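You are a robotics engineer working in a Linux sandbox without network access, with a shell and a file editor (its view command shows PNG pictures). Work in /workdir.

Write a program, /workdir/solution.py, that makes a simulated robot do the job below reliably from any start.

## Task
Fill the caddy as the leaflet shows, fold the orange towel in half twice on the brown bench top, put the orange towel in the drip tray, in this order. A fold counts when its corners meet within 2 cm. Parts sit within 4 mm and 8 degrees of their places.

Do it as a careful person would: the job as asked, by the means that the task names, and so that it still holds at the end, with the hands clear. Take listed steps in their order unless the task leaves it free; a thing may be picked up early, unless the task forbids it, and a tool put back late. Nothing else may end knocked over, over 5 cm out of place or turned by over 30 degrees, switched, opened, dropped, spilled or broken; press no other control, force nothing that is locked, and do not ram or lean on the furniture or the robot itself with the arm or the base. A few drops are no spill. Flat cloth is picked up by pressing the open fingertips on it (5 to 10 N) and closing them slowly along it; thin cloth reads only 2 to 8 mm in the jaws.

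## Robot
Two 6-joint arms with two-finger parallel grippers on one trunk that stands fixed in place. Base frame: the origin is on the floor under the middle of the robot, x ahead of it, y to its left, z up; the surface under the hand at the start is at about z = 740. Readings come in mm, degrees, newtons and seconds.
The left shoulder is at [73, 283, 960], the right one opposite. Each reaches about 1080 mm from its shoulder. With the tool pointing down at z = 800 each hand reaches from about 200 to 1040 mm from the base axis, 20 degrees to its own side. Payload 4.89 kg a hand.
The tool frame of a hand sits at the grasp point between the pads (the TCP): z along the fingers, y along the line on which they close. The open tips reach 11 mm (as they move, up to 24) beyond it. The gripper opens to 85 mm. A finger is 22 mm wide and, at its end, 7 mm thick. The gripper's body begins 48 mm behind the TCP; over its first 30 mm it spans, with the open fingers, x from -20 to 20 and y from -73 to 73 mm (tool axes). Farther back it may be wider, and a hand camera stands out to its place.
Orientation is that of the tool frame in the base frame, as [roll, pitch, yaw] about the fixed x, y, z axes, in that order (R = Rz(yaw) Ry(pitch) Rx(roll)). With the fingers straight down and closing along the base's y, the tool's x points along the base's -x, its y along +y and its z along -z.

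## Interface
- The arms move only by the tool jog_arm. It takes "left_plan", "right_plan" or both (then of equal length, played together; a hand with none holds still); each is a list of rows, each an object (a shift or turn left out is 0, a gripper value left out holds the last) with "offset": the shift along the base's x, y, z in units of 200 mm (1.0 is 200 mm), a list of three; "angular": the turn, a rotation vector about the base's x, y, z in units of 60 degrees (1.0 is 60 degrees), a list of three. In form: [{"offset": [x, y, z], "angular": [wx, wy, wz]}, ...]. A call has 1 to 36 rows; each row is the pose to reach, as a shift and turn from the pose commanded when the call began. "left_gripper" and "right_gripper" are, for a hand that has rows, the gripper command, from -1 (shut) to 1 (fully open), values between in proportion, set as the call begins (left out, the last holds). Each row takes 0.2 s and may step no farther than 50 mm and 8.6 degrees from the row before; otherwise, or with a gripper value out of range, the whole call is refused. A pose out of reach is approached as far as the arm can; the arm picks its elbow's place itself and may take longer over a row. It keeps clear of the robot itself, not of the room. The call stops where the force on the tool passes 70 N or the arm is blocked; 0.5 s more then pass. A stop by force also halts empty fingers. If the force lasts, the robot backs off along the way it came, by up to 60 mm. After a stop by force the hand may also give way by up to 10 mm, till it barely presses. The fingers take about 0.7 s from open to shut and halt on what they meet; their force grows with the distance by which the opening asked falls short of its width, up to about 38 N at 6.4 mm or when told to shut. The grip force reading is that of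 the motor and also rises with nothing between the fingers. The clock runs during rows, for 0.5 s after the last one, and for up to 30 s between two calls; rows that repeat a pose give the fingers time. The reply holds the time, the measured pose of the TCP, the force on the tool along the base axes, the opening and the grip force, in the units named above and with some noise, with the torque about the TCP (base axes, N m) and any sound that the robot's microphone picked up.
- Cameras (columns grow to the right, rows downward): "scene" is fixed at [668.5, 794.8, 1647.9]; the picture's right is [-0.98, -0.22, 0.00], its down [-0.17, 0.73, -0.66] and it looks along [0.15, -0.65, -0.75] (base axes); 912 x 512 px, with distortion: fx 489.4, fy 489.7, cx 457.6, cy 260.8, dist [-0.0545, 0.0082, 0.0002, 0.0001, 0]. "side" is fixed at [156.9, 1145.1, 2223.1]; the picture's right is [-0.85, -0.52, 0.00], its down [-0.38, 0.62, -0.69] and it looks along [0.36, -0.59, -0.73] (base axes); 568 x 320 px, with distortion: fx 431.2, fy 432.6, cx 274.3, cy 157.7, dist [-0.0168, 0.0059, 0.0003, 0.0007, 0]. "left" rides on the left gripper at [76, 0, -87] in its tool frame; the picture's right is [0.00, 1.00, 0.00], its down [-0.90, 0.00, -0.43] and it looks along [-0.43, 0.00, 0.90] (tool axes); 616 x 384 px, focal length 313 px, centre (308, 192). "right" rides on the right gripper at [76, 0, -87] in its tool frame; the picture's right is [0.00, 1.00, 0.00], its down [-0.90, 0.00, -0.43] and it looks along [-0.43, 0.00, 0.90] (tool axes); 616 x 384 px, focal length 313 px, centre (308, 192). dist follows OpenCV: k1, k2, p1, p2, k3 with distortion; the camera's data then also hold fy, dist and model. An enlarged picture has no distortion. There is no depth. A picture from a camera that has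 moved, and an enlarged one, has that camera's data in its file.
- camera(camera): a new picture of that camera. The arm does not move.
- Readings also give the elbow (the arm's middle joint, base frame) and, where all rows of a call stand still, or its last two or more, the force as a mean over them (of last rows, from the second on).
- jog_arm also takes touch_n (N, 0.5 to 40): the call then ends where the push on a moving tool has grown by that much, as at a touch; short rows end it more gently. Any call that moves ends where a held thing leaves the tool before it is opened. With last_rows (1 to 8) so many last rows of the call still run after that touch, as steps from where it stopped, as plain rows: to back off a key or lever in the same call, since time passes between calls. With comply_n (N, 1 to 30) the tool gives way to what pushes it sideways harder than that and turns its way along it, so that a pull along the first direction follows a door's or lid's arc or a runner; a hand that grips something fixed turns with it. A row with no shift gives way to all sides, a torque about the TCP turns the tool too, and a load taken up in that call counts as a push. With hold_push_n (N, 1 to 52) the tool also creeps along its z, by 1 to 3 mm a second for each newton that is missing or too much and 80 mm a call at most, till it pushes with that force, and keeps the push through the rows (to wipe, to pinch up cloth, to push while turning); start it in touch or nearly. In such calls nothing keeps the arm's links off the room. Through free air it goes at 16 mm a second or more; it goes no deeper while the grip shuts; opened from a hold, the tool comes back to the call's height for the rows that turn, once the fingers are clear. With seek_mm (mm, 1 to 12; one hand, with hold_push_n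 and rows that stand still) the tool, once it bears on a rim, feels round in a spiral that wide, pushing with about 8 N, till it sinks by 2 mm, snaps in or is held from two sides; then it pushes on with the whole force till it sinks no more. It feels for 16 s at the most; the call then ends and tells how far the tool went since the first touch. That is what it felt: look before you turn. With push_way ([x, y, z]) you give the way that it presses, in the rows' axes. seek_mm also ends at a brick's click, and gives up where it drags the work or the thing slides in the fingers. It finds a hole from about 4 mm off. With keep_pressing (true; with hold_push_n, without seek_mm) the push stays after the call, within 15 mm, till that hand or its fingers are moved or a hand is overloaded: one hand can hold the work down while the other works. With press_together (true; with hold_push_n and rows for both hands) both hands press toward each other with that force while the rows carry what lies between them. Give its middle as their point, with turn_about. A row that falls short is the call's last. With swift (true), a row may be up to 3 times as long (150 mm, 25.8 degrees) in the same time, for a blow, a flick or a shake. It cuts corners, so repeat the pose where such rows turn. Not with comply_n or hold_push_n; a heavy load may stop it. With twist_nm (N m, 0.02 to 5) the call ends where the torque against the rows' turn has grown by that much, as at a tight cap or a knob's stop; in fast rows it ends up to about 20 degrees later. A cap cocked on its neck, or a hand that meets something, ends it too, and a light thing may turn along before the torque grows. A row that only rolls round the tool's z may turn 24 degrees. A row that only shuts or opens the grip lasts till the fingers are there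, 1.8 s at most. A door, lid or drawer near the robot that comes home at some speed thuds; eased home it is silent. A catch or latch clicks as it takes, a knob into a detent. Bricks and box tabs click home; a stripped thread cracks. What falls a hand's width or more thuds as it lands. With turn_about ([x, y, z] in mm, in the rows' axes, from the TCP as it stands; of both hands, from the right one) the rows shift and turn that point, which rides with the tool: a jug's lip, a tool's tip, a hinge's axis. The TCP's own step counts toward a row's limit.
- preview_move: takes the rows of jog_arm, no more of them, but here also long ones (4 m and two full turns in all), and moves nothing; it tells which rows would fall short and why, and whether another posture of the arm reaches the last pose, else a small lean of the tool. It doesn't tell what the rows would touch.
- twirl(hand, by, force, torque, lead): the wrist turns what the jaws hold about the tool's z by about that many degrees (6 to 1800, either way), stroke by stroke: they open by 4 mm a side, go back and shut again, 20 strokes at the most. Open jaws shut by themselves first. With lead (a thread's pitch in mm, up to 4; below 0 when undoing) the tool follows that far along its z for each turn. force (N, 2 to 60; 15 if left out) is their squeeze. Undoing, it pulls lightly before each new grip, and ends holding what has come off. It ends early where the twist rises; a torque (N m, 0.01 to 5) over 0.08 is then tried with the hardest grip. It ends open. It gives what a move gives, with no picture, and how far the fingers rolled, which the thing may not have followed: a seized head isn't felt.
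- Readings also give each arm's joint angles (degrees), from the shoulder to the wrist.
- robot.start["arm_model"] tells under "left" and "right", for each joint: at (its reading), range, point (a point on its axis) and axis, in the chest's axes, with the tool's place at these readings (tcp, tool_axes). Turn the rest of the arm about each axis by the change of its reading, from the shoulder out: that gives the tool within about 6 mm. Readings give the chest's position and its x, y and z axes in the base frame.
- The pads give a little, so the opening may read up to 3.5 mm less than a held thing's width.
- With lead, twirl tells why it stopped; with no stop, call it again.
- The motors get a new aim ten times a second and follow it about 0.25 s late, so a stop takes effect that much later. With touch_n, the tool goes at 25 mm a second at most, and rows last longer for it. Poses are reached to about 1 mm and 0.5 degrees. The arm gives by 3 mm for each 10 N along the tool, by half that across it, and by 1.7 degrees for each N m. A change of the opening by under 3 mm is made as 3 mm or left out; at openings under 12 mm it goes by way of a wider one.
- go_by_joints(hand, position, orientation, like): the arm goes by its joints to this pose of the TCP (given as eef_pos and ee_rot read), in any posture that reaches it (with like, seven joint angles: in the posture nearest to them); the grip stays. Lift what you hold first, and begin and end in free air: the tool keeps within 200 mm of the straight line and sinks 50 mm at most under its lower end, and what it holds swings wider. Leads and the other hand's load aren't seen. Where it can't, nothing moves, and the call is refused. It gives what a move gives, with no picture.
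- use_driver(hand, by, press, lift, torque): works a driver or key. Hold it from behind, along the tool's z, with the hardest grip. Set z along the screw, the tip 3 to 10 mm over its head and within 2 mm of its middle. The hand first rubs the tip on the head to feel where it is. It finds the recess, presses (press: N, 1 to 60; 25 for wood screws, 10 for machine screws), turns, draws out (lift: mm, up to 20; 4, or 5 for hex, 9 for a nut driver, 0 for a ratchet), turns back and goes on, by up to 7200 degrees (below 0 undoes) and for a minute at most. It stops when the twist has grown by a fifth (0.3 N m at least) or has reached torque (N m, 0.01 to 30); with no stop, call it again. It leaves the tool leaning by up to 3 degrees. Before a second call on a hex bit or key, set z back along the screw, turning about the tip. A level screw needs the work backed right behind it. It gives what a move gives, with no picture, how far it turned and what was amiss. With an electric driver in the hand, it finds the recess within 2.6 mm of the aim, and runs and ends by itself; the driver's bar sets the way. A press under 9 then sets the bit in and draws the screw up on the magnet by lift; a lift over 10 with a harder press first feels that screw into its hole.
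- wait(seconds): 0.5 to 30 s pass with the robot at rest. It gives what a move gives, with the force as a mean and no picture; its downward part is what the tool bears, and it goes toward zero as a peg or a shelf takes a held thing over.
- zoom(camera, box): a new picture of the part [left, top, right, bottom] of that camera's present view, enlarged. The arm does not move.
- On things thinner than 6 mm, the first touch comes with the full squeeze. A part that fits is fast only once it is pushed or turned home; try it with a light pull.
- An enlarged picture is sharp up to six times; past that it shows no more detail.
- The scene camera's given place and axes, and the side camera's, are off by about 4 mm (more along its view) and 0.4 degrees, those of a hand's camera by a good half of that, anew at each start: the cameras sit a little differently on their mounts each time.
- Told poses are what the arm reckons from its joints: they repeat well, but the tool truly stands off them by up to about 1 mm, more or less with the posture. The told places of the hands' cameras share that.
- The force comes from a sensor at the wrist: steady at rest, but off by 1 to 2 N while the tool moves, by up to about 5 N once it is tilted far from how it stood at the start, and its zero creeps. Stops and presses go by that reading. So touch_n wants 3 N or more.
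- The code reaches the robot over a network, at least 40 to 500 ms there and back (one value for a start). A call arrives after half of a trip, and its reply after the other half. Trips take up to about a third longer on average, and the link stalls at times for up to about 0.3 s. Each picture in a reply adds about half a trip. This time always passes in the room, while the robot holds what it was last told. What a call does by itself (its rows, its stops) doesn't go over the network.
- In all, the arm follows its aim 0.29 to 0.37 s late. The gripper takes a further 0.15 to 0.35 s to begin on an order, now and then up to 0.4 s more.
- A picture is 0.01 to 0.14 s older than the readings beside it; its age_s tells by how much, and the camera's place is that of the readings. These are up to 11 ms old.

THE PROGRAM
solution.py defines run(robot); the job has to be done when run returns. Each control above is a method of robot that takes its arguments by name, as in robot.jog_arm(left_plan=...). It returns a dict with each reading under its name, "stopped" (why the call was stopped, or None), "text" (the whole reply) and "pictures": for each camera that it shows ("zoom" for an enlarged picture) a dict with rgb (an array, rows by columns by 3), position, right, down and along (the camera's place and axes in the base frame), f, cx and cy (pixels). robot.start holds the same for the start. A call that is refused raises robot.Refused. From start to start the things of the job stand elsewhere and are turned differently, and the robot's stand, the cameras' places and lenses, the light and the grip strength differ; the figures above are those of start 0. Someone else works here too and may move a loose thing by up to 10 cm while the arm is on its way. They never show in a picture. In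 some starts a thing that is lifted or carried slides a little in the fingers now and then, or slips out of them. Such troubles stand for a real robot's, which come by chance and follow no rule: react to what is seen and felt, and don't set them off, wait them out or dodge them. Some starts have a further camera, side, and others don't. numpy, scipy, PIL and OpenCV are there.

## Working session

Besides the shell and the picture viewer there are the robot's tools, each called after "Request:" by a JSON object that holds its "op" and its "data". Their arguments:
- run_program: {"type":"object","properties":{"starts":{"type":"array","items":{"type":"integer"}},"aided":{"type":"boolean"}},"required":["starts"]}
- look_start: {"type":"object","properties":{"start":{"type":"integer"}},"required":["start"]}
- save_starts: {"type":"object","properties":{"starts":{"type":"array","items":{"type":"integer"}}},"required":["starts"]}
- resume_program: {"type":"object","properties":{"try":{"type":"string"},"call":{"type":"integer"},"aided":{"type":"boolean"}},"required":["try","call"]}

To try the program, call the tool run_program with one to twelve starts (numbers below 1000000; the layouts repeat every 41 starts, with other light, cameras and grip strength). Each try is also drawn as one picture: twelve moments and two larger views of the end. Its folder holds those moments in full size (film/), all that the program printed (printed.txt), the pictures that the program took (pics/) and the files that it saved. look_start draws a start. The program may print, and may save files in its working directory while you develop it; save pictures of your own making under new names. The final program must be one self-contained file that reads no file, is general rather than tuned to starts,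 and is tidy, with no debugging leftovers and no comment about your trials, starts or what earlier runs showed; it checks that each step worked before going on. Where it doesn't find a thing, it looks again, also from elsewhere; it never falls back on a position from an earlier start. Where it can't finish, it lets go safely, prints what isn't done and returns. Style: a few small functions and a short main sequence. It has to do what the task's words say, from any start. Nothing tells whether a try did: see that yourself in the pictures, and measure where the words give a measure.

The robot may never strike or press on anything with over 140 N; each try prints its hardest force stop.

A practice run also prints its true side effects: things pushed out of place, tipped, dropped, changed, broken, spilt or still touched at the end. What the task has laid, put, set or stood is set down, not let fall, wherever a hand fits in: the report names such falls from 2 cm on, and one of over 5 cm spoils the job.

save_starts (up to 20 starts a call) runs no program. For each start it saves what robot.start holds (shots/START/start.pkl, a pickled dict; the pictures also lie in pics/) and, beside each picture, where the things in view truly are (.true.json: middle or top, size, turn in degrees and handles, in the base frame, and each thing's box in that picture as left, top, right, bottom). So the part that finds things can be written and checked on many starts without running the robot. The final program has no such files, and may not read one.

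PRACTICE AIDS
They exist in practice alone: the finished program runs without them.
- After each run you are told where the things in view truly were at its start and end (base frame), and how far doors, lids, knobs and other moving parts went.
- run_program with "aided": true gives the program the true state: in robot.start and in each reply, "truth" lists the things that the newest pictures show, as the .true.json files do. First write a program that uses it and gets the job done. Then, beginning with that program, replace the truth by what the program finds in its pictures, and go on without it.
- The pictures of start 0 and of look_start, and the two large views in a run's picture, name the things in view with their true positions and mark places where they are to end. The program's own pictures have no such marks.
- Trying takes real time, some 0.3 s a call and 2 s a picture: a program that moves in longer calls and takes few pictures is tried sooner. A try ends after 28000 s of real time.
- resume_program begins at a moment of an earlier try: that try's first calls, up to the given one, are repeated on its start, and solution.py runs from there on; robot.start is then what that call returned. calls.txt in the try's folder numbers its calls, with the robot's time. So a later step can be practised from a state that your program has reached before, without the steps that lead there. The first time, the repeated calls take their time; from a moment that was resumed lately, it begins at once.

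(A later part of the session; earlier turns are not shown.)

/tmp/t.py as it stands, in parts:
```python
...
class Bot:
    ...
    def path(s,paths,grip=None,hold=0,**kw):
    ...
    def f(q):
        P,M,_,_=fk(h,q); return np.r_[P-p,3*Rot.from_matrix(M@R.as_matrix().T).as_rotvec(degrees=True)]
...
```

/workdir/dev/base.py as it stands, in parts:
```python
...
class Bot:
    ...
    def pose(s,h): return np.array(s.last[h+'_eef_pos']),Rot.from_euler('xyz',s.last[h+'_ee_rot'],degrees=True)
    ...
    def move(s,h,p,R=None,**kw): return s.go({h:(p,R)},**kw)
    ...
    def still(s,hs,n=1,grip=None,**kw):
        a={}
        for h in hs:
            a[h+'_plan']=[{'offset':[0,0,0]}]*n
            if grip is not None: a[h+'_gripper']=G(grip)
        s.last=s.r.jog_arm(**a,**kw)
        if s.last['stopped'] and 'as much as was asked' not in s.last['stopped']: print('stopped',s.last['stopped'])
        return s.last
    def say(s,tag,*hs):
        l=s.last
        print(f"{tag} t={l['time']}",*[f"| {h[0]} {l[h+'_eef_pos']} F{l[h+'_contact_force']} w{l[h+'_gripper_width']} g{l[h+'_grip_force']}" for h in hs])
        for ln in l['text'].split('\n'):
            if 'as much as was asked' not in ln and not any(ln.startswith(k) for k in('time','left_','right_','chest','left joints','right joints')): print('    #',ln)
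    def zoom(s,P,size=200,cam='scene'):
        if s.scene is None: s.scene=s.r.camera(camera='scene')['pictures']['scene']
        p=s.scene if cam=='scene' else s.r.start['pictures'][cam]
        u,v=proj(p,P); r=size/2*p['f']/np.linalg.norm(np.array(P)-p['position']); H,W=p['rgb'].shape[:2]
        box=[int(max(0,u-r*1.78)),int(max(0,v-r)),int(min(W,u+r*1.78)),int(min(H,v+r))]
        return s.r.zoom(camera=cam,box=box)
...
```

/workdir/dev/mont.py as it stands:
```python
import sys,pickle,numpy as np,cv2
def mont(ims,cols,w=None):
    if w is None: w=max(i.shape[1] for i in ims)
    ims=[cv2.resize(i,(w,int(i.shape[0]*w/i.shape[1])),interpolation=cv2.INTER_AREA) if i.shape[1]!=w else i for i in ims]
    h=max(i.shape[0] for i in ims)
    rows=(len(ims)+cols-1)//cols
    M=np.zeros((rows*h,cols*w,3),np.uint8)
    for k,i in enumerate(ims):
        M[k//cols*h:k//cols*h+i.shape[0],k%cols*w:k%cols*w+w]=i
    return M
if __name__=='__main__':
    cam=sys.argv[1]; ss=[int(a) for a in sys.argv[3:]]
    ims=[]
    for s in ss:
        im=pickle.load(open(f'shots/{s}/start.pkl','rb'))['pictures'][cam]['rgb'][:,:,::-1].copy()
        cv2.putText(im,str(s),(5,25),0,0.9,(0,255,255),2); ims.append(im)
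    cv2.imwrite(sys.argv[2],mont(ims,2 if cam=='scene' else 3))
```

View /workdir/v/a.png

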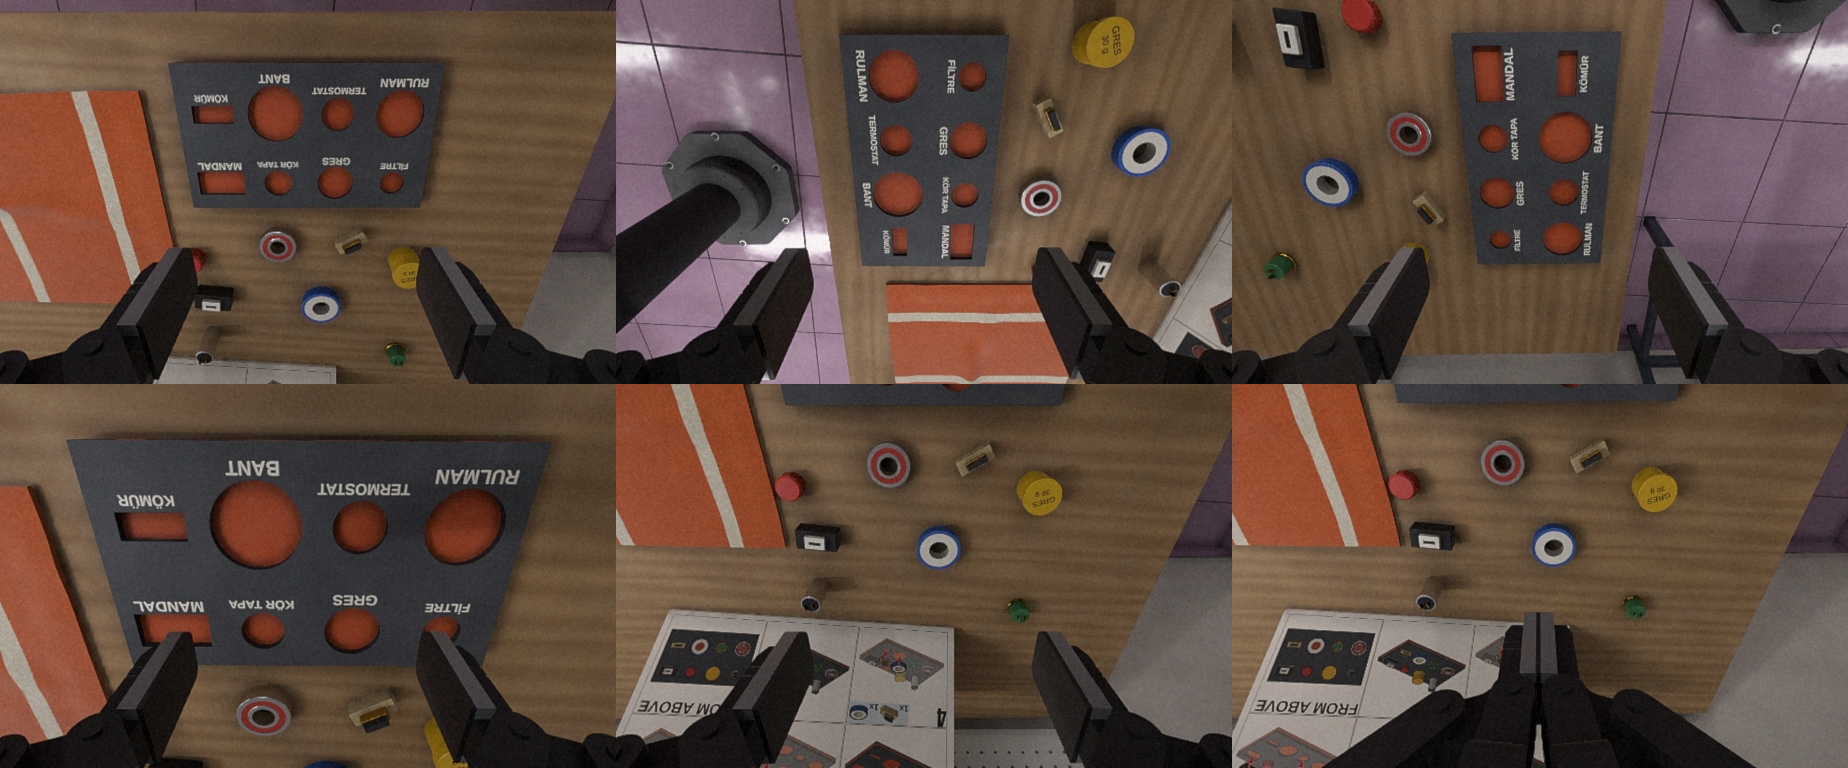

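View /workdir/v/b.png

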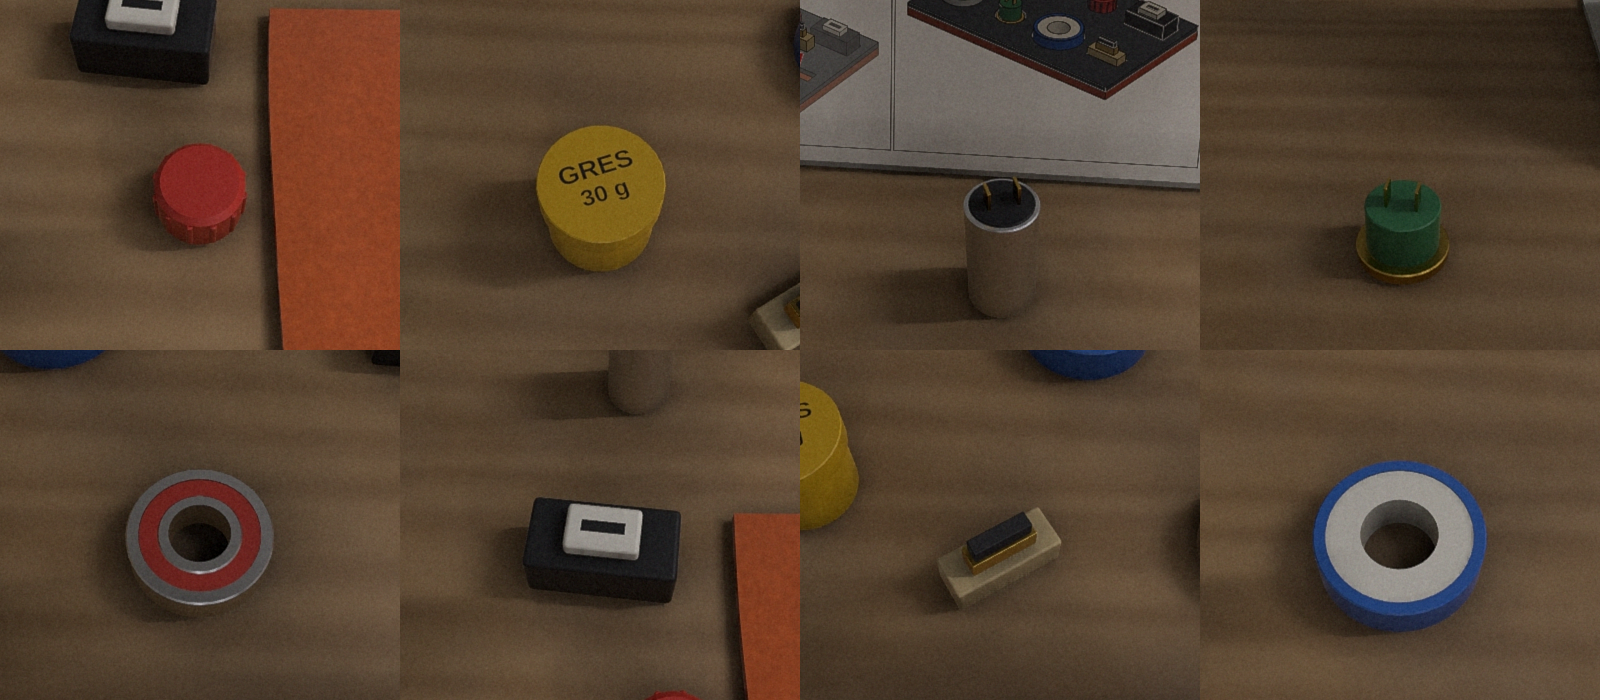

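```bash
cd /workdir && cat > dev/calib0.py <<'EOF'
import pickle,sys,cv2,numpy as np
from scipy.optimize import least_squares
from scipy.spatial.transform import Rotation as Rot
class Cam:
    def __init__(s,p,fix=np.zeros(6)):
        s.rgb=p['rgb']; A=np.array([p['right'],p['down'],p['along']]); s.pos=p['position']+fix[:3]@A; s.A=Rot.from_rotvec(fix[3:],degrees=True).as_matrix()@A; s.f=p['f']; s.c=np.array([p['cx'],p['cy']])
    def pix(s,P):
        d=(np.asarray(P,float)-s.pos)@s.A.T; return s.c+s.f*d[...,:2]/d[...,2:]
    def at(s,uv,z):
        uv=np.asarray(uv,float); d=np.concatenate([(uv-s.c)/s.f,np.ones(uv.shape[:-1]+(1,))],-1)@s.A; return s.pos+d*((z-s.pos[2])/d[...,2:])
    def plan(s,z,x0,x1,y0,y1,res=1.):
        X,Y=np.meshgrid(np.arange(x0,x1,res),np.arange(y0,y1,res),indexing='ij'); uv=s.pix(np.stack([X,Y,np.full(X.shape,z)],-1)).astype('f4')
        return cv2.remap(np.ascontiguousarray(s.rgb),uv[...,0],uv[...,1],cv2.INTER_LINEAR)
if __name__=='__main__':
  P0=np.array([[750,468],[750,403],[750,337],[750,272],[670,468],[670,403],[670,337],[670,272]],float)
  for run in sys.argv[1:]:
    D=pickle.load(open(f'runs/{run}/data.pkl','rb'))[:4]; obs=[]
    for k,d in enumerate(D):
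        c=Cam(d['pic']); im=c.plan(752,620,800,225,515,.5); f=im.astype(float)
        red=(f[...,0]-(f[...,1]+f[...,2])/2); m=(red>0.4*np.percentile(red,95)).astype('u1')
        n,lab,st,cen=cv2.connectedComponentsWithStats(m)
        for i in range(1,n):
            q=cen[i][::-1]*.5+[620,225]; j=np.argmin(np.linalg.norm(P0-q,axis=1))
            if st[i,4]>800 and np.linalg.norm(P0[j]-q)<10 and not(k==3 and j in(0,3)):
                obs.append((k,j,c.pix([*q,752])))
                if k==0: print(j,q.round(1),st[i,3]*.5,st[i,2]*.5)
    def res(v):
        C=[Cam(d['pic'],v[:6]) for d in D]; P=v[6:22].reshape(8,2)
        return np.r_[np.concatenate([C[k].at(uv,752+v[22])[:2]-P[j] for k,j,uv in obs])/.3,v[:3]/2.5,v[3:6]/.25,v[22]/.5]
    r=least_squares(res,np.r_[np.zeros(6),P0.ravel(),0]); print(run,len(obs),'before',np.std(res(np.r_[np.zeros(6),r.x[6:]])[:-7])*.3,'rms',np.std(r.fun[:-7])*.3,r.x[:6].round(2),r.x[22]); print((r.x[6:22].reshape(8,2)-[710,370]).round(1).tolist())
EOF
python3 dev/calib0.py 032_start0 032_start3
```

```text
6 [679.5 335.7] 57.0 56.0
7 [679.2 270.7] 18.0 40.5
1 [758.4 400.5] 38.5 38.5
3 [758.  269.8] 27.5 51.5
2 [758.2 335.1] 29.0 29.5
0 [758.8 466.1] 24.0 25.0
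032_start0 19 before 1.4623470772810443 rms 0.0882669945174074 [ 0.9  -1.03  1.93  0.23 -0.22  0.11] 0.08115514504227439
[[49.1, 98.1], [48.9, 32.6], [48.9, -32.4], [48.6, -97.4], [-29.2, 98.0], [-29.5, 33.2], [-29.5, -32.3], [-29.7, -96.7]]
032_start3 8 before 3.407643250819149e-14 rms 3.407643250819149e-14 [-0.  0. -0.  0. -0.  0.] 2.645523931749185e-26
[[47.3, 97.8], [47.3, 32.2], [47.3, -33.4], [47.1, -97.9], [-31.2, 97.7], [-31.2, 32.3], [-31.4, -33.4], [-31.2, -98.0]]
```

```bash
cd /workdir && sed -i 's/\[\[750,468\].*,float)/[[758,468],[758,403],[758,337],[758,272],[680,468],[680,403],[680,337],[680,272]],float)/' dev/calib0.py && python3 dev/calib0.py 032_start0 032_start3
```

```text
6 [679.5 335.7] 57.0 56.0
4 [680.2 466.3] 49.0 48.0
5 [679.9 401.1] 33.0 32.5
7 [679.2 270.7] 18.0 40.5
1 [758.4 400.5] 38.5 38.5
3 [758.  269.8] 27.5 51.5
2 [758.2 335.1] 29.0 29.5
0 [758.8 466.1] 24.0 25.0
032_start0 30 before 1.515153855576923 rms 0.11857540537267815 [ 0.63 -1.24  1.47  0.28 -0.28  0.24] 0.062173831729898196
[[48.9, 98.1], [48.9, 32.8], [49.0, -32.4], [49.0, -97.4], [-29.3, 97.8], [-29.5, 32.9], [-29.4, -32.3], [-29.4, -97.1]]
6 [682.3 337.7] 57.0 56.5
4 [682.2 468.4] 49.0 48.0
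5 [682.4 403.1] 33.0 33.0
7 [682.6 273.2] 18.0 39.0
1 [761.1 403. ] 39.5 39.0
3 [761.4 272. ] 28.0 51.5
2 [761.2 337.4] 29.5 30.0
0 [761.1 468.7] 25.0 25.0
032_start3 30 before 1.8109658887054123 rms 0.1747358472288438 [ 0.6  -1.66  0.12 -0.06 -0.15  0.1 ] 0.044671431555646485
[[48.5, 99.9], [48.7, 34.4], [48.9, -31.0], [49.0, -95.7], [-29.9, 99.5], [-29.8, 34.3], [-29.7, -31.1], [-29.4, -95.7]]
```

```bash
cd /workdir && cat > dev/fit0.py <<'EOF'
import sys; sys.path.insert(0,'/workdir/dev')
from calib0 import *
from mont import mont
def outline(shape):
    if np.isscalar(shape):
        a=np.linspace(0,2*np.pi,48,endpoint=False); return np.c_[np.cos(a),np.sin(a)]*shape/2
    return np.array([[-1,-1],[1,-1],[1,1],[-1,1]])*np.array(shape[:2])/2+[0,shape[2] if len(shape)>2 else 0]
def render(cam,model,x,y,yaw,z=740):
    lab=np.zeros(cam.rgb.shape[:2],'u1'); c,s=np.cos(np.radians(yaw)),np.sin(np.radians(yaw))
    for k,(shape,z0,z1) in enumerate(model):
        P=outline(shape)@np.array([[c,s],[-s,c]])+[x,y]
        lo,hi=[np.round(cam.pix(np.c_[P,np.full(len(P),z+h)])*16).astype('i4') for h in(z0,z1)]
        if z1>z0: cv2.fillConvexPoly(lab,cv2.convexHull(np.r_[lo,hi]),2*k+1,shift=4)
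        cv2.fillConvexPoly(lab,hi,2*k+2,shift=4)
    return lab
def misfit(F,lab,roi):
    l=lab[roi]; n=np.maximum(np.bincount(l),1)
    return 1-sum((np.bincount(l,f)**2/n).sum() for f in F)/(F**2).sum()
def feats(cam,roi):
    f=np.log(cv2.GaussianBlur(cam.rgb,(0,0),.8)[roi].astype(float)+8); F=np.array([f[:,0]-f[:,1],f[:,2]-f[:,1],.5*f.mean(1)]); return F-F.mean(1,keepdims=True)
def descend(cost,v,steps,n=5):
    v=np.array(v,float); best=cost(v); steps=np.array(steps,float)
    for _ in range(n):
        moved=True
        while moved:
            moved=False
            for d in np.r_[np.diag(steps),-np.diag(steps)]:
                if d.any():
                    c=cost(v+d)
                    if c<best: best,v,moved=c,v+d,True
        steps/=2
    return v,best
M={'blanking cap':lambda p:[(p[0],0,p[1]),(p[2],p[1],20)],
'grease tub':lambda p:[(p[0],0,p[1]),(p[2],p[1],37)],
'mains filter':lambda p:[(p[0],0,p[1]),(p[2],p[1],p[1]),((p[3],p[4],p[5]),p[1],54),((p[3],p[4],-p[5]),p[1],54)],
'thermostat':lambda p:[(p[0],0,p[1]),(p[2],p[1],p[3]),((p[4],p[5],p[6]),p[3],30),((p[4],p[5],-p[6]),p[3],30)],
'sealed bearing':lambda p:[(p[0],0,14),(p[1],14,14),(p[2],14,14),(p[3],14,14)],
'door catch':lambda p:[((p[0],p[1]),0,p[2]),((p[3],p[4]),p[2],28),((p[5],p[6]),28,28)],
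'motor brush':lambda p:[((p[0],p[1]),0,p[2]),((p[3],p[4]),p[2],p[5]),((p[6],p[7]),p[5],28)],
'tape reel':lambda p:[(p[0],0,17),(p[1],17,17),(p[2],17,17)]}
P={'blanking cap':[29,16,27],'grease tub':[38,30,41],'mains filter':[25,46,20,5,1.2,4.5],'thermostat':[32,4,24,22,5,1.2,5],'sealed bearing':[47,39,26,20],'door catch':[26,50,22,14,24,4,14],'motor brush':[16,40,10,10,22,20,6,20],'tape reel':[55,48,25]}
if __name__=='__main__':
  FIX={'032_start0':[0.63,-1.24,1.47,0.28,-0.28,0.24],'032_start3':[0.6,-1.66,0.12,-0.06,-0.15,0.1]}; ims=[]
  for run in FIX:
    for d in pickle.load(open(f'runs/{run}/data.pkl','rb'))[6:]:
        n=d['tag']; cam=Cam(d['pic'],np.array(FIX[run])); t=[t for t in d['truth'] if t['name']==n][0]; x,y,_=t['centre']; yaw=t['yaw']+90
        roi=cv2.dilate(render(cam,M[n](P[n]),x,y,yaw),np.ones((25,25)))>0; F=feats(cam,roi)
        v,c=descend(lambda v:misfit(F,render(cam,M[n](P[n]),*v),roi),[x,y,yaw],[1,1,2])
        v,c=descend(lambda v:misfit(F,render(cam,M[n](v[3:]),*v[:3]),roi),np.r_[v,P[n]],[.5,.5,1]+[.8]*len(P[n]),4)
        print(n,(v[:3]-[x,y,yaw]).round(1),v[3:].round(1),round(c,2))
        lab=render(cam,M[n](v[3:]),*v[:3]); L=cv2.resize(lab,None,fx=2,fy=2,interpolation=0); im=cv2.resize((cam.rgb*1.5).clip(0,255).astype('u1'),None,fx=2,fy=2)
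        im[cv2.morphologyEx(L,cv2.MORPH_GRADIENT,np.array([[1,1],[1,0]],'u1'))>0]=(0,255,255); u,w=(cam.pix([x,y,755])*2).astype(int)
        ims.append(cv2.getRectSubPix(im,(400,400),(float(u),float(w)))[::-1,::-1,::-1])
  cv2.imwrite('v/a.png',mont(ims,4))
EOF
python3 dev/fit0.py
```

```text
blanking cap [ 0.4 -0.1  1.6] [29.2 17.4 25.7] 0.1
grease tub [-0.1 -0.1  0.8] [36.6 27.4 40.6] 0.14
mains filter [ 0.1 -0.5  2.2] [25.3 46.4 21.3  6.2  1.6  5. ] 0.26
thermostat [-0.4 -0.4  1.1] [31.   6.6 24.7 22.   5.7  1.3  5. ] 0.1
sealed bearing [-0.4  0.1  1.2] [47.1 38.4 26.8 19. ] 0.12
door catch [ 0.1 -0.1  0.2] [24.8 49.3 20.4 14.  23.8  3.4 13.3] 0.13
motor brush [ 0.9 -0.8  0. ] [16.1 40.  11.4  6.6 23.8 19.2  3.8 20.5] 0.18
tape reel [-0.2 -0.7  2.9] [54.4 46.8 24.2] 0.12
blanking cap [0.8 1.  3.6] [29.8 15.7 24.6] 0.1
grease tub [ 0.2  1.6 -3.5] [36.8 28.7 40.9] 0.15
mains filter [0.  1.1 0.9] [25.5 46.  21.3  5.2  1.3  5. ] 0.36
thermostat [0.6 1.4 3.6] [31.7  4.1 24.3 21.4  5.   1.2  5. ] 0.15
sealed bearing [-0.5  1.4 -3.1] [47.3 38.6 27.  19. ] 0.12
door catch [0.9 1.1 0. ] [24.9 49.3 21.  14.5 24.   3.3 13.6] 0.14
motor brush [0.5 2.  0.4] [16.2 40.1 13.1 11.2 24.4 20.8  5.2 21. ] 0.26
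tape reel [0.1 1.9 4.6] [54.8 47.  24.1] 0.11
```

View /workdir/v/a.png

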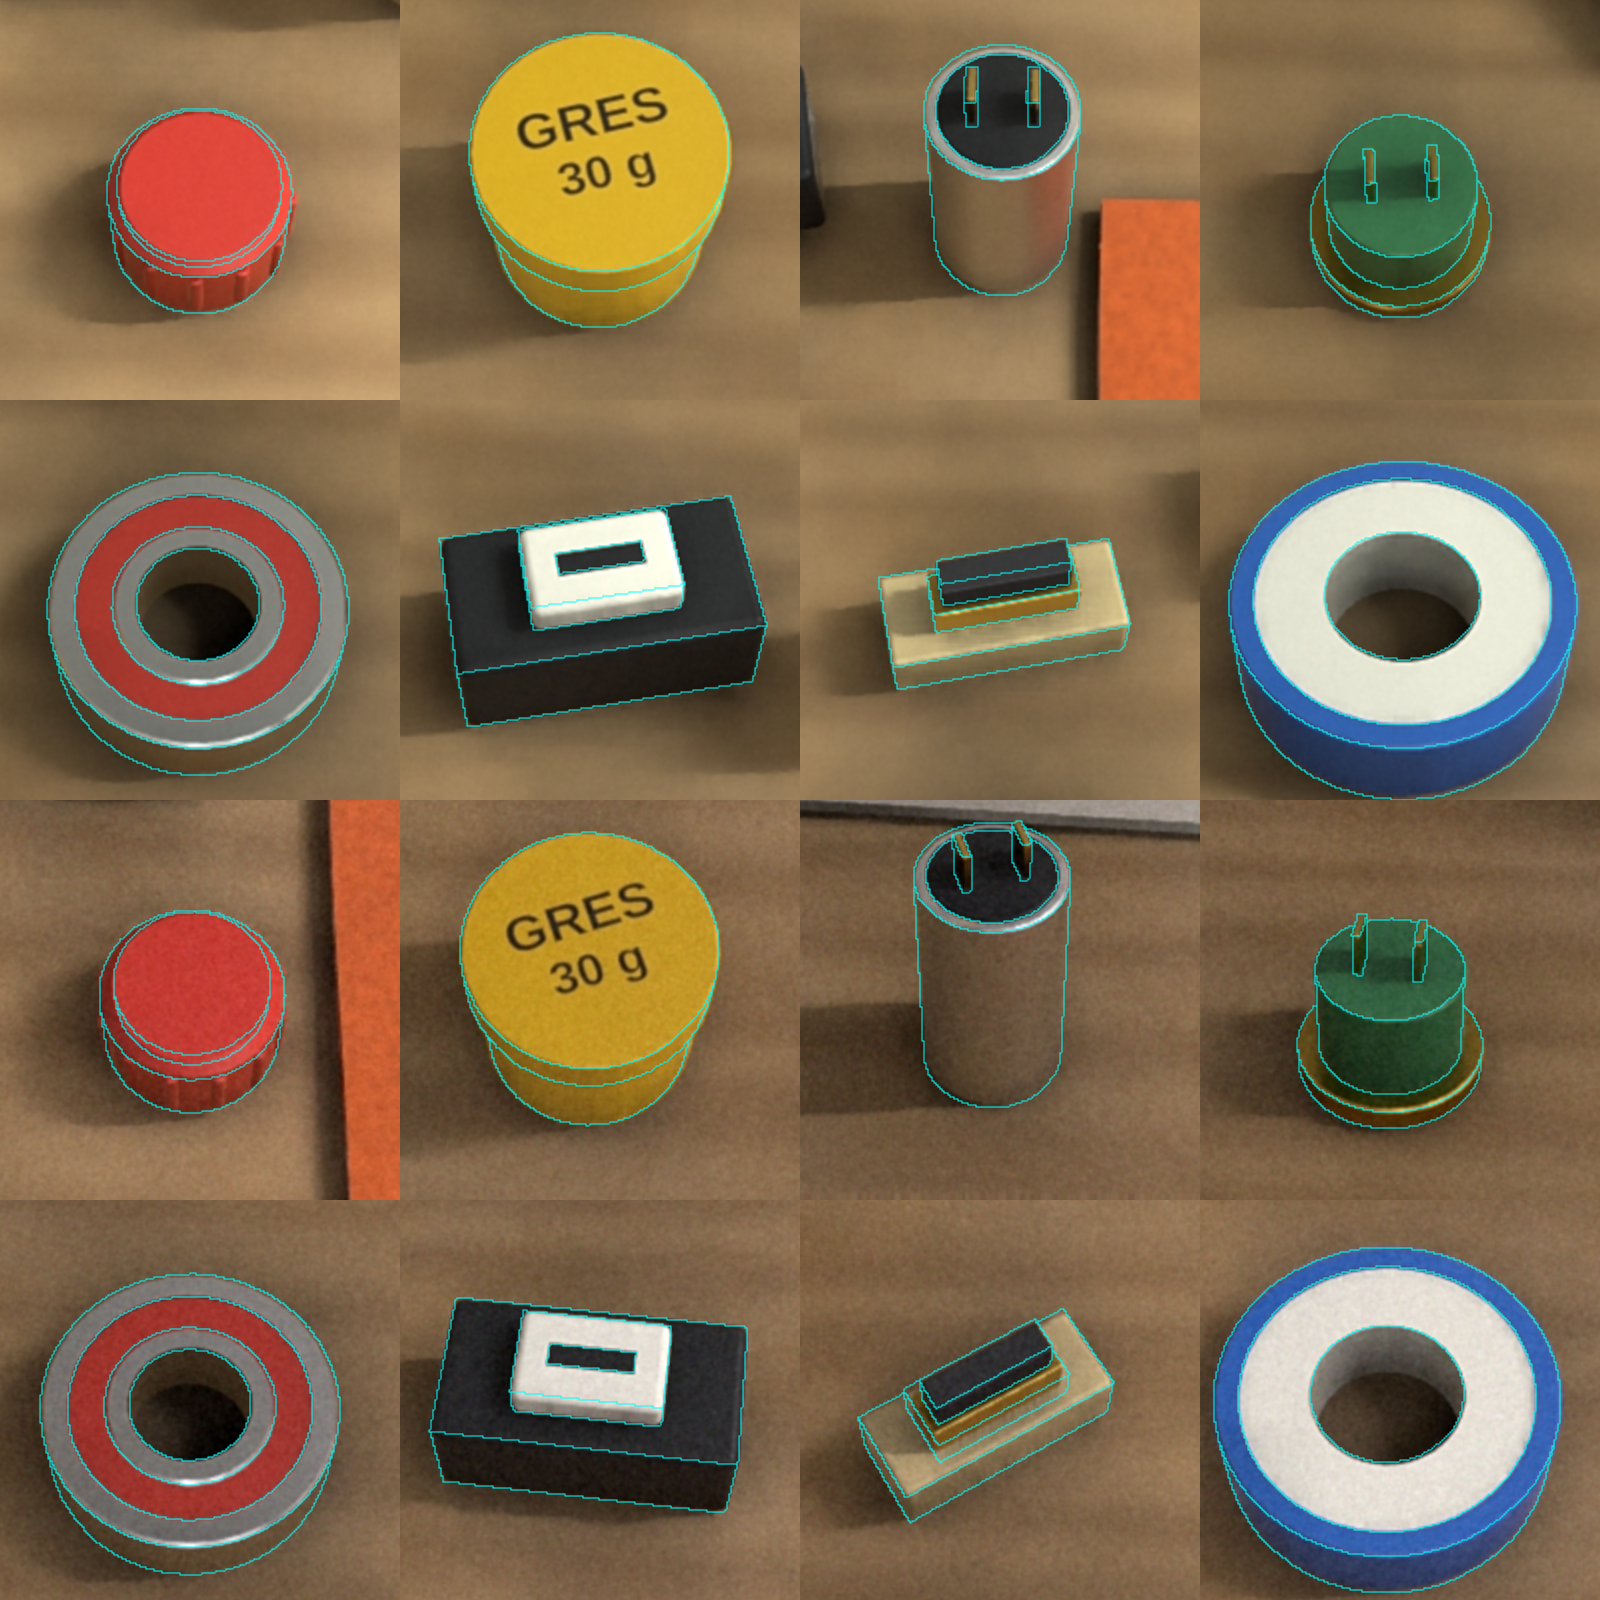

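```bash
cd /workdir && cat > dev/grip0.py <<'EOF'
def run(robot):
    b=Bot(robot); h='left'; cam=np.array(b.scene['position']); P=np.array([800,330,1080.]); ims=[]
    d=(cam-P)/np.linalg.norm(cam-P); z=np.array([1.,0,0]); z-=d*(z@d); z/=np.linalg.norm(z)
    def view(axis,w):
        b.still([h],3,grip=w); p=b.zoom(P-z*60,260)['pictures']['zoom']; T,R=b.pose(h); M=R.as_matrix()
        A,B=np.meshgrid(np.arange(-120,120,.5),np.arange(-170,40,.5)); Q=T+A[...,None]*M[:,axis]+B[...,None]*M[:,2]-p['position']; k=Q@p['along']
        im=cv2.remap(np.ascontiguousarray(p['rgb']),(p['cx']+p['f']*(Q@p['right'])/k).astype('f4'),(p['cy']+p['f']*(Q@p['down'])/k).astype('f4'),1)
        im=(255*(im/255.)**.6).astype('u1'); im[20::40,::4]=(255,255,0); im[::4,::40]=(255,255,0); im[340,:]=(255,0,0); im[:,240]=(255,0,0); ims.append(im[:,:,::-1])
    x=-d; R=Rot.from_matrix(np.c_[x,np.cross(z,x),z]); b.move(h,P,R,hold=2); b.say('a',h)
    for w in(65,36): view(1,w)
    R=Rot.from_rotvec(z*90,degrees=True)*R; b.move(h,P,R,hold=2); b.say('b',h); view(0,36)
    cv2.imwrite('g.png',np.hstack(ims))
EOF
cat dev/base.py dev/grip0.py > solution.py
```

```text
(no output)
```

Request:
{"op": "run_program", "data": {"starts": [0]}}

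```text
start 0: the program ran to its end; ended at 13 s after 8 calls; force stops 0; side effects: none; picture: runs/033_start0/film.png
truly, at the start (base frame, mm): mains filter middle [948.0, 212.0, 767.0], turned -92.0 degrees; grease tub middle [856.0, 494.0, 759.0], turned -75.0 degrees; blanking cap middle [892.0, 255.0, 750.0], turned -63.0 degrees; door catch middle [957.0, 272.0, 754.0], turned -80.0 degrees; sealed bearing middle [873.0, 339.0, 747.0], turned -87.0 degrees; thermostat middle [926.0, 515.0, 755.0], turned -87.0 degrees; tape reel middle [983.0, 448.0, 748.0], turned -86.0 degrees; motor brush middle [933.0, 344.0, 754.0], turned -79.0 degrees; orange towel middle [805.0, -15.0, 744.0], its own corners [[671.0, -225.0, 743.0], [944.0, -225.0, 743.0], [953.0, 192.0, 743.0], [657.0, 194.0, 744.0]], 99% lying open; brown bench top top [960.0, 0.0, 740.0], turned -90.0 degrees; drip top [861.0, -369.0, 744.0], turned -89.0 degrees; spares caddy middle [710.0, 370.0, 748.0], turned -90.0 degrees; drip tray middle [861.0, -369.0, 752.0], turned -89.0 degrees
truly, at the end (base frame, mm): mains filter middle [948.0, 212.0, 767.0], turned -92.0 degrees; grease tub middle [856.0, 494.0, 759.0], turned -75.0 degrees; blanking cap middle [892.0, 255.0, 750.0], turned -63.0 degrees; door catch middle [957.0, 272.0, 754.0], turned -80.0 degrees; sealed bearing middle [873.0, 339.0, 747.0], turned -87.0 degrees; thermostat middle [926.0, 515.0, 755.0], turned -87.0 degrees; tape reel middle [983.0, 448.0, 748.0], turned -86.0 degrees; motor brush middle [933.0, 344.0, 754.0], turned -79.0 degrees; orange towel middle [805.0, -15.0, 744.0], its own corners [[671.0, -225.0, 743.0], [944.0, -225.0, 743.0], [953.0, 192.0, 743.0], [657.0, 194.0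, 744.0]], 99% lying open; brown bench top top [960.0, 0.0, 740.0], turned -90.0 degrees; drip top [861.0, -369.0, 744.0], turned -89.0 degrees; spares caddy middle [710.0, 370.0, 748.0], turned -90.0 degrees; drip tray middle [861.0, -369.0, 752.0], turned -89.0 degrees; leaflet middle [1154.0, 375.0, 873.0], turned -91.0 degrees
a t=4.0 | l [799.9, 330.0, 1080.3] F[-2.5, 2.1, -2.2] w85.2 g0.0
b t=11.5 | l [799.8, 330.2, 1079.9] F[-2.3, 2.6, -2.0] w36.4 g0.1
```

View /workdir/runs/033_start0/g.png

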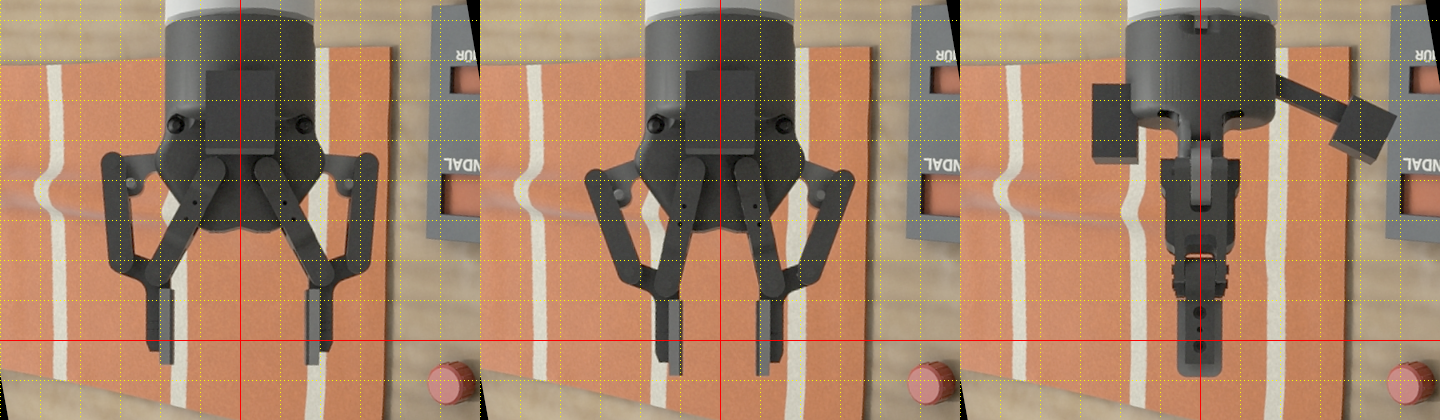

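```bash
cd /workdir && cat > /tmp/proto.py <<'EOF'
import sys; sys.path.insert(0,'/workdir/dev')
from fit0 import *
FIX={'032_start0':[0.63,-1.24,1.47,0.28,-0.28,0.24],'032_start3':[0.6,-1.66,0.12,-0.06,-0.15,0.1]}
P={'blanking cap':[28.8,17.5,25.5],'grease tub':[37,28,41],'mains filter':[25.3,46,21.3,5.5,1.3,5],'thermostat':[31.5,5,24.4,21.7,5.5,1.3,5],'sealed bearing':[47,38.5,27,19],'door catch':[25,49.5,21,14,24,3.4,13.5],'motor brush':[16,40,12,9,24,21,5,21],'tape reel':[54.6,47,24]}
for n in P:
  for run in FIX:
    for d in pickle.load(open(f'runs/{run}/data.pkl','rb'))[6:]:
        if n!=d['tag']: continue
        cam=Cam(d['pic'],np.array(FIX[run])); t=[t for t in d['truth'] if t['name']==n][0]; x,y,_=t['centre']; yaw=t['yaw']+90
        roi=cv2.dilate(render(cam,M[n](P[n]),x,y,yaw),np.ones((25,25)))>0; F=feats(cam,roi)
        v,c=descend(lambda v:misfit(F,render(cam,M[n](P[n]),*v),roi),[x,y,yaw],[1,1,2])
        lab=render(cam,M[n](P[n]),*v); bg=np.median(cam.rgb.reshape(-1,3),0); bg=np.median(cam.rgb[(lab==0)&(cv2.dilate(lab,np.ones((90,90)))>0)],0)
        print(n[-7:],bg,*[f"{'st'[k%2==0]}{(np.median(cam.rgb[lab==k],0)/bg*[140,110,75]).astype(int).tolist()}".replace(' ','') for k in np.unique(lab)[1:]])
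for run in FIX:
    d=pickle.load(open(f'runs/{run}/data.pkl','rb'))[0]; cam=Cam(d['pic']); g=lambda *a:np.median(cam.plan(752,*a).reshape(-1,3),0)
    bg=g(600,625,250,500); print(bg,g(700,720,250,500)/bg*[140,110,75],g(670,690,330,350)/bg*[140,110,75])
EOF
python3 /tmp/proto.py
```

```text
Traceback (most recent call last):
  File "/tmp/proto.py", line 13, in <module>
    print(n[-7:],bg,*[f"{'st'[k%2==0]}{(np.median(cam.rgb[lab==k],0)/bg*[140,110,75]).astype(int).tolist()}".replace(' ','') for k in np.unique(lab)[1:]])
                         ~~~~^^^^^^^^
TypeError: string indices must be integers, not 'numpy.bool'
```

```bash
cd /workdir && sed -i "s/'st'\[k%2==0\]/'st'[int(k%2==0)]/" /tmp/proto.py && python3 /tmp/proto.py; grep -h -A3 "as much as was asked" -r runs/029_start12/calls.txt | head -5; head -c 600 runs/029_start12/calls.txt
```

```text
ing cap [105.  84.  59.] s[118,44,26] t[174,62,47] s[187,62,52] t[198,62,50]
ing cap [89. 66. 48.] s[128,50,31] t[188,66,51] s[199,68,57] t[206,66,53]
ase tub [94. 76. 52.] s[142,107,28] s[150,112,28] t[218,170,41]
ase tub [86. 66. 47.] s[144,110,28] s[151,116,27] t[210,166,38]
 filter [100.  77.  53.] s[114,85,60] t[147,150,140] t[42,42,42] s[31,27,21] t[132,112,60] s[33,31,24] t[137,115,56]
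 filter [79. 62. 45.] s[115,90,61] t[154,147,133] t[38,37,36] s[35,26,11] t[152,120,60] s[27,19,12] t[147,118,59]
rmostat [84. 68. 47.] s[89,61,22] t[90,74,23] s[56,71,36] t[63,116,75] s[40,65,29] t[118,105,51] s[38,64,31] t[113,105,50]
rmostat [78. 61. 42.] s[89,54,14] t[84,73,23] s[41,70,41] t[59,110,73] s[43,68,26] t[129,108,53] s[50,75,32] t[126,113,60]
bearing [84. 69. 48.] s[100,73,45] t[141,132,121] t[188,62,51] t[141,133,123] t[56,43,25]
bearing [80. 63. 46.] s[105,80,52] t[141,134,122] t[183,61,50] t[141,134,122] t[50,38,21]
r catch [88. 72. 50.] s[36,29,22] t[46,45,45] s[165,154,136] t[264,253,229] t[49,47,46]
r catch [83. 65. 47.] s[35,28,20] t[43,44,41] s[156,148,130] t[256,248,225] t[45,45,43]
r brush [89. 73. 51.] s[124,102,67] t[198,171,120] s[151,106,42] t[143,102,36] s[40,36,32] t[59,57,55]
r brush [83. 65. 46.] s[134,113,76] t[183,159,114] s[136,96,39] t[128,91,30] s[42,37,32] t[53,52,52]
pe reel [90. 73. 51.] s[45,58,88] t[57,100,172] t[239,232,208] t[74,64,48]
pe reel [87. 69. 51.] s[56,65,94] t[57,102,169] t[244,235,208] t[74,62,45]
[95.5 77.  55. ] [77.69633508 78.57142857 76.36363636] [196.43979058  91.42857143  54.54545455]
[91. 72. 53.] [81.53846154 79.44444444 77.83018868] [201.53846154  90.13888889  55.18867925]
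1 0.1 s camera
2 3.4 s jog_arm
3 5.2 s jog_arm
4 7.5 s jog_arm
5 9.7 s jog_arm
6 10.8 s jog_arm
7 10.9 s camera
8 12.3 s jog_arm
9 13.7 s jog_arm
10 16.1 s jog_arm
11 22.4 s jog_arm
12 28.4 s jog_arm
13 31.9 s jog_arm
14 33.7 s jog_arm
15 35.2 s jog_arm
16 35.3 s camera
17 38.6 s jog_arm
18 40.4 s jog_arm
19 42.8 s jog_arm
20 48.3 s jog_arm
21 49.5 s jog_arm
22 49.6 s zoom
23 52.0 s jog_arm
24 52.0 s zoom
25 54.2 s jog_arm
26 55.6 s jog_arm
27 58.0 s jog_arm
28 60.1 s jog_arm
29 61.2 s jog_arm
30 63.4 s jog_arm
31 63.5 s zoom
32 65.9 s jog_arm
33 67.9 s jog_arm
34 67.9 s camera
35 69.9 s jog_a
```

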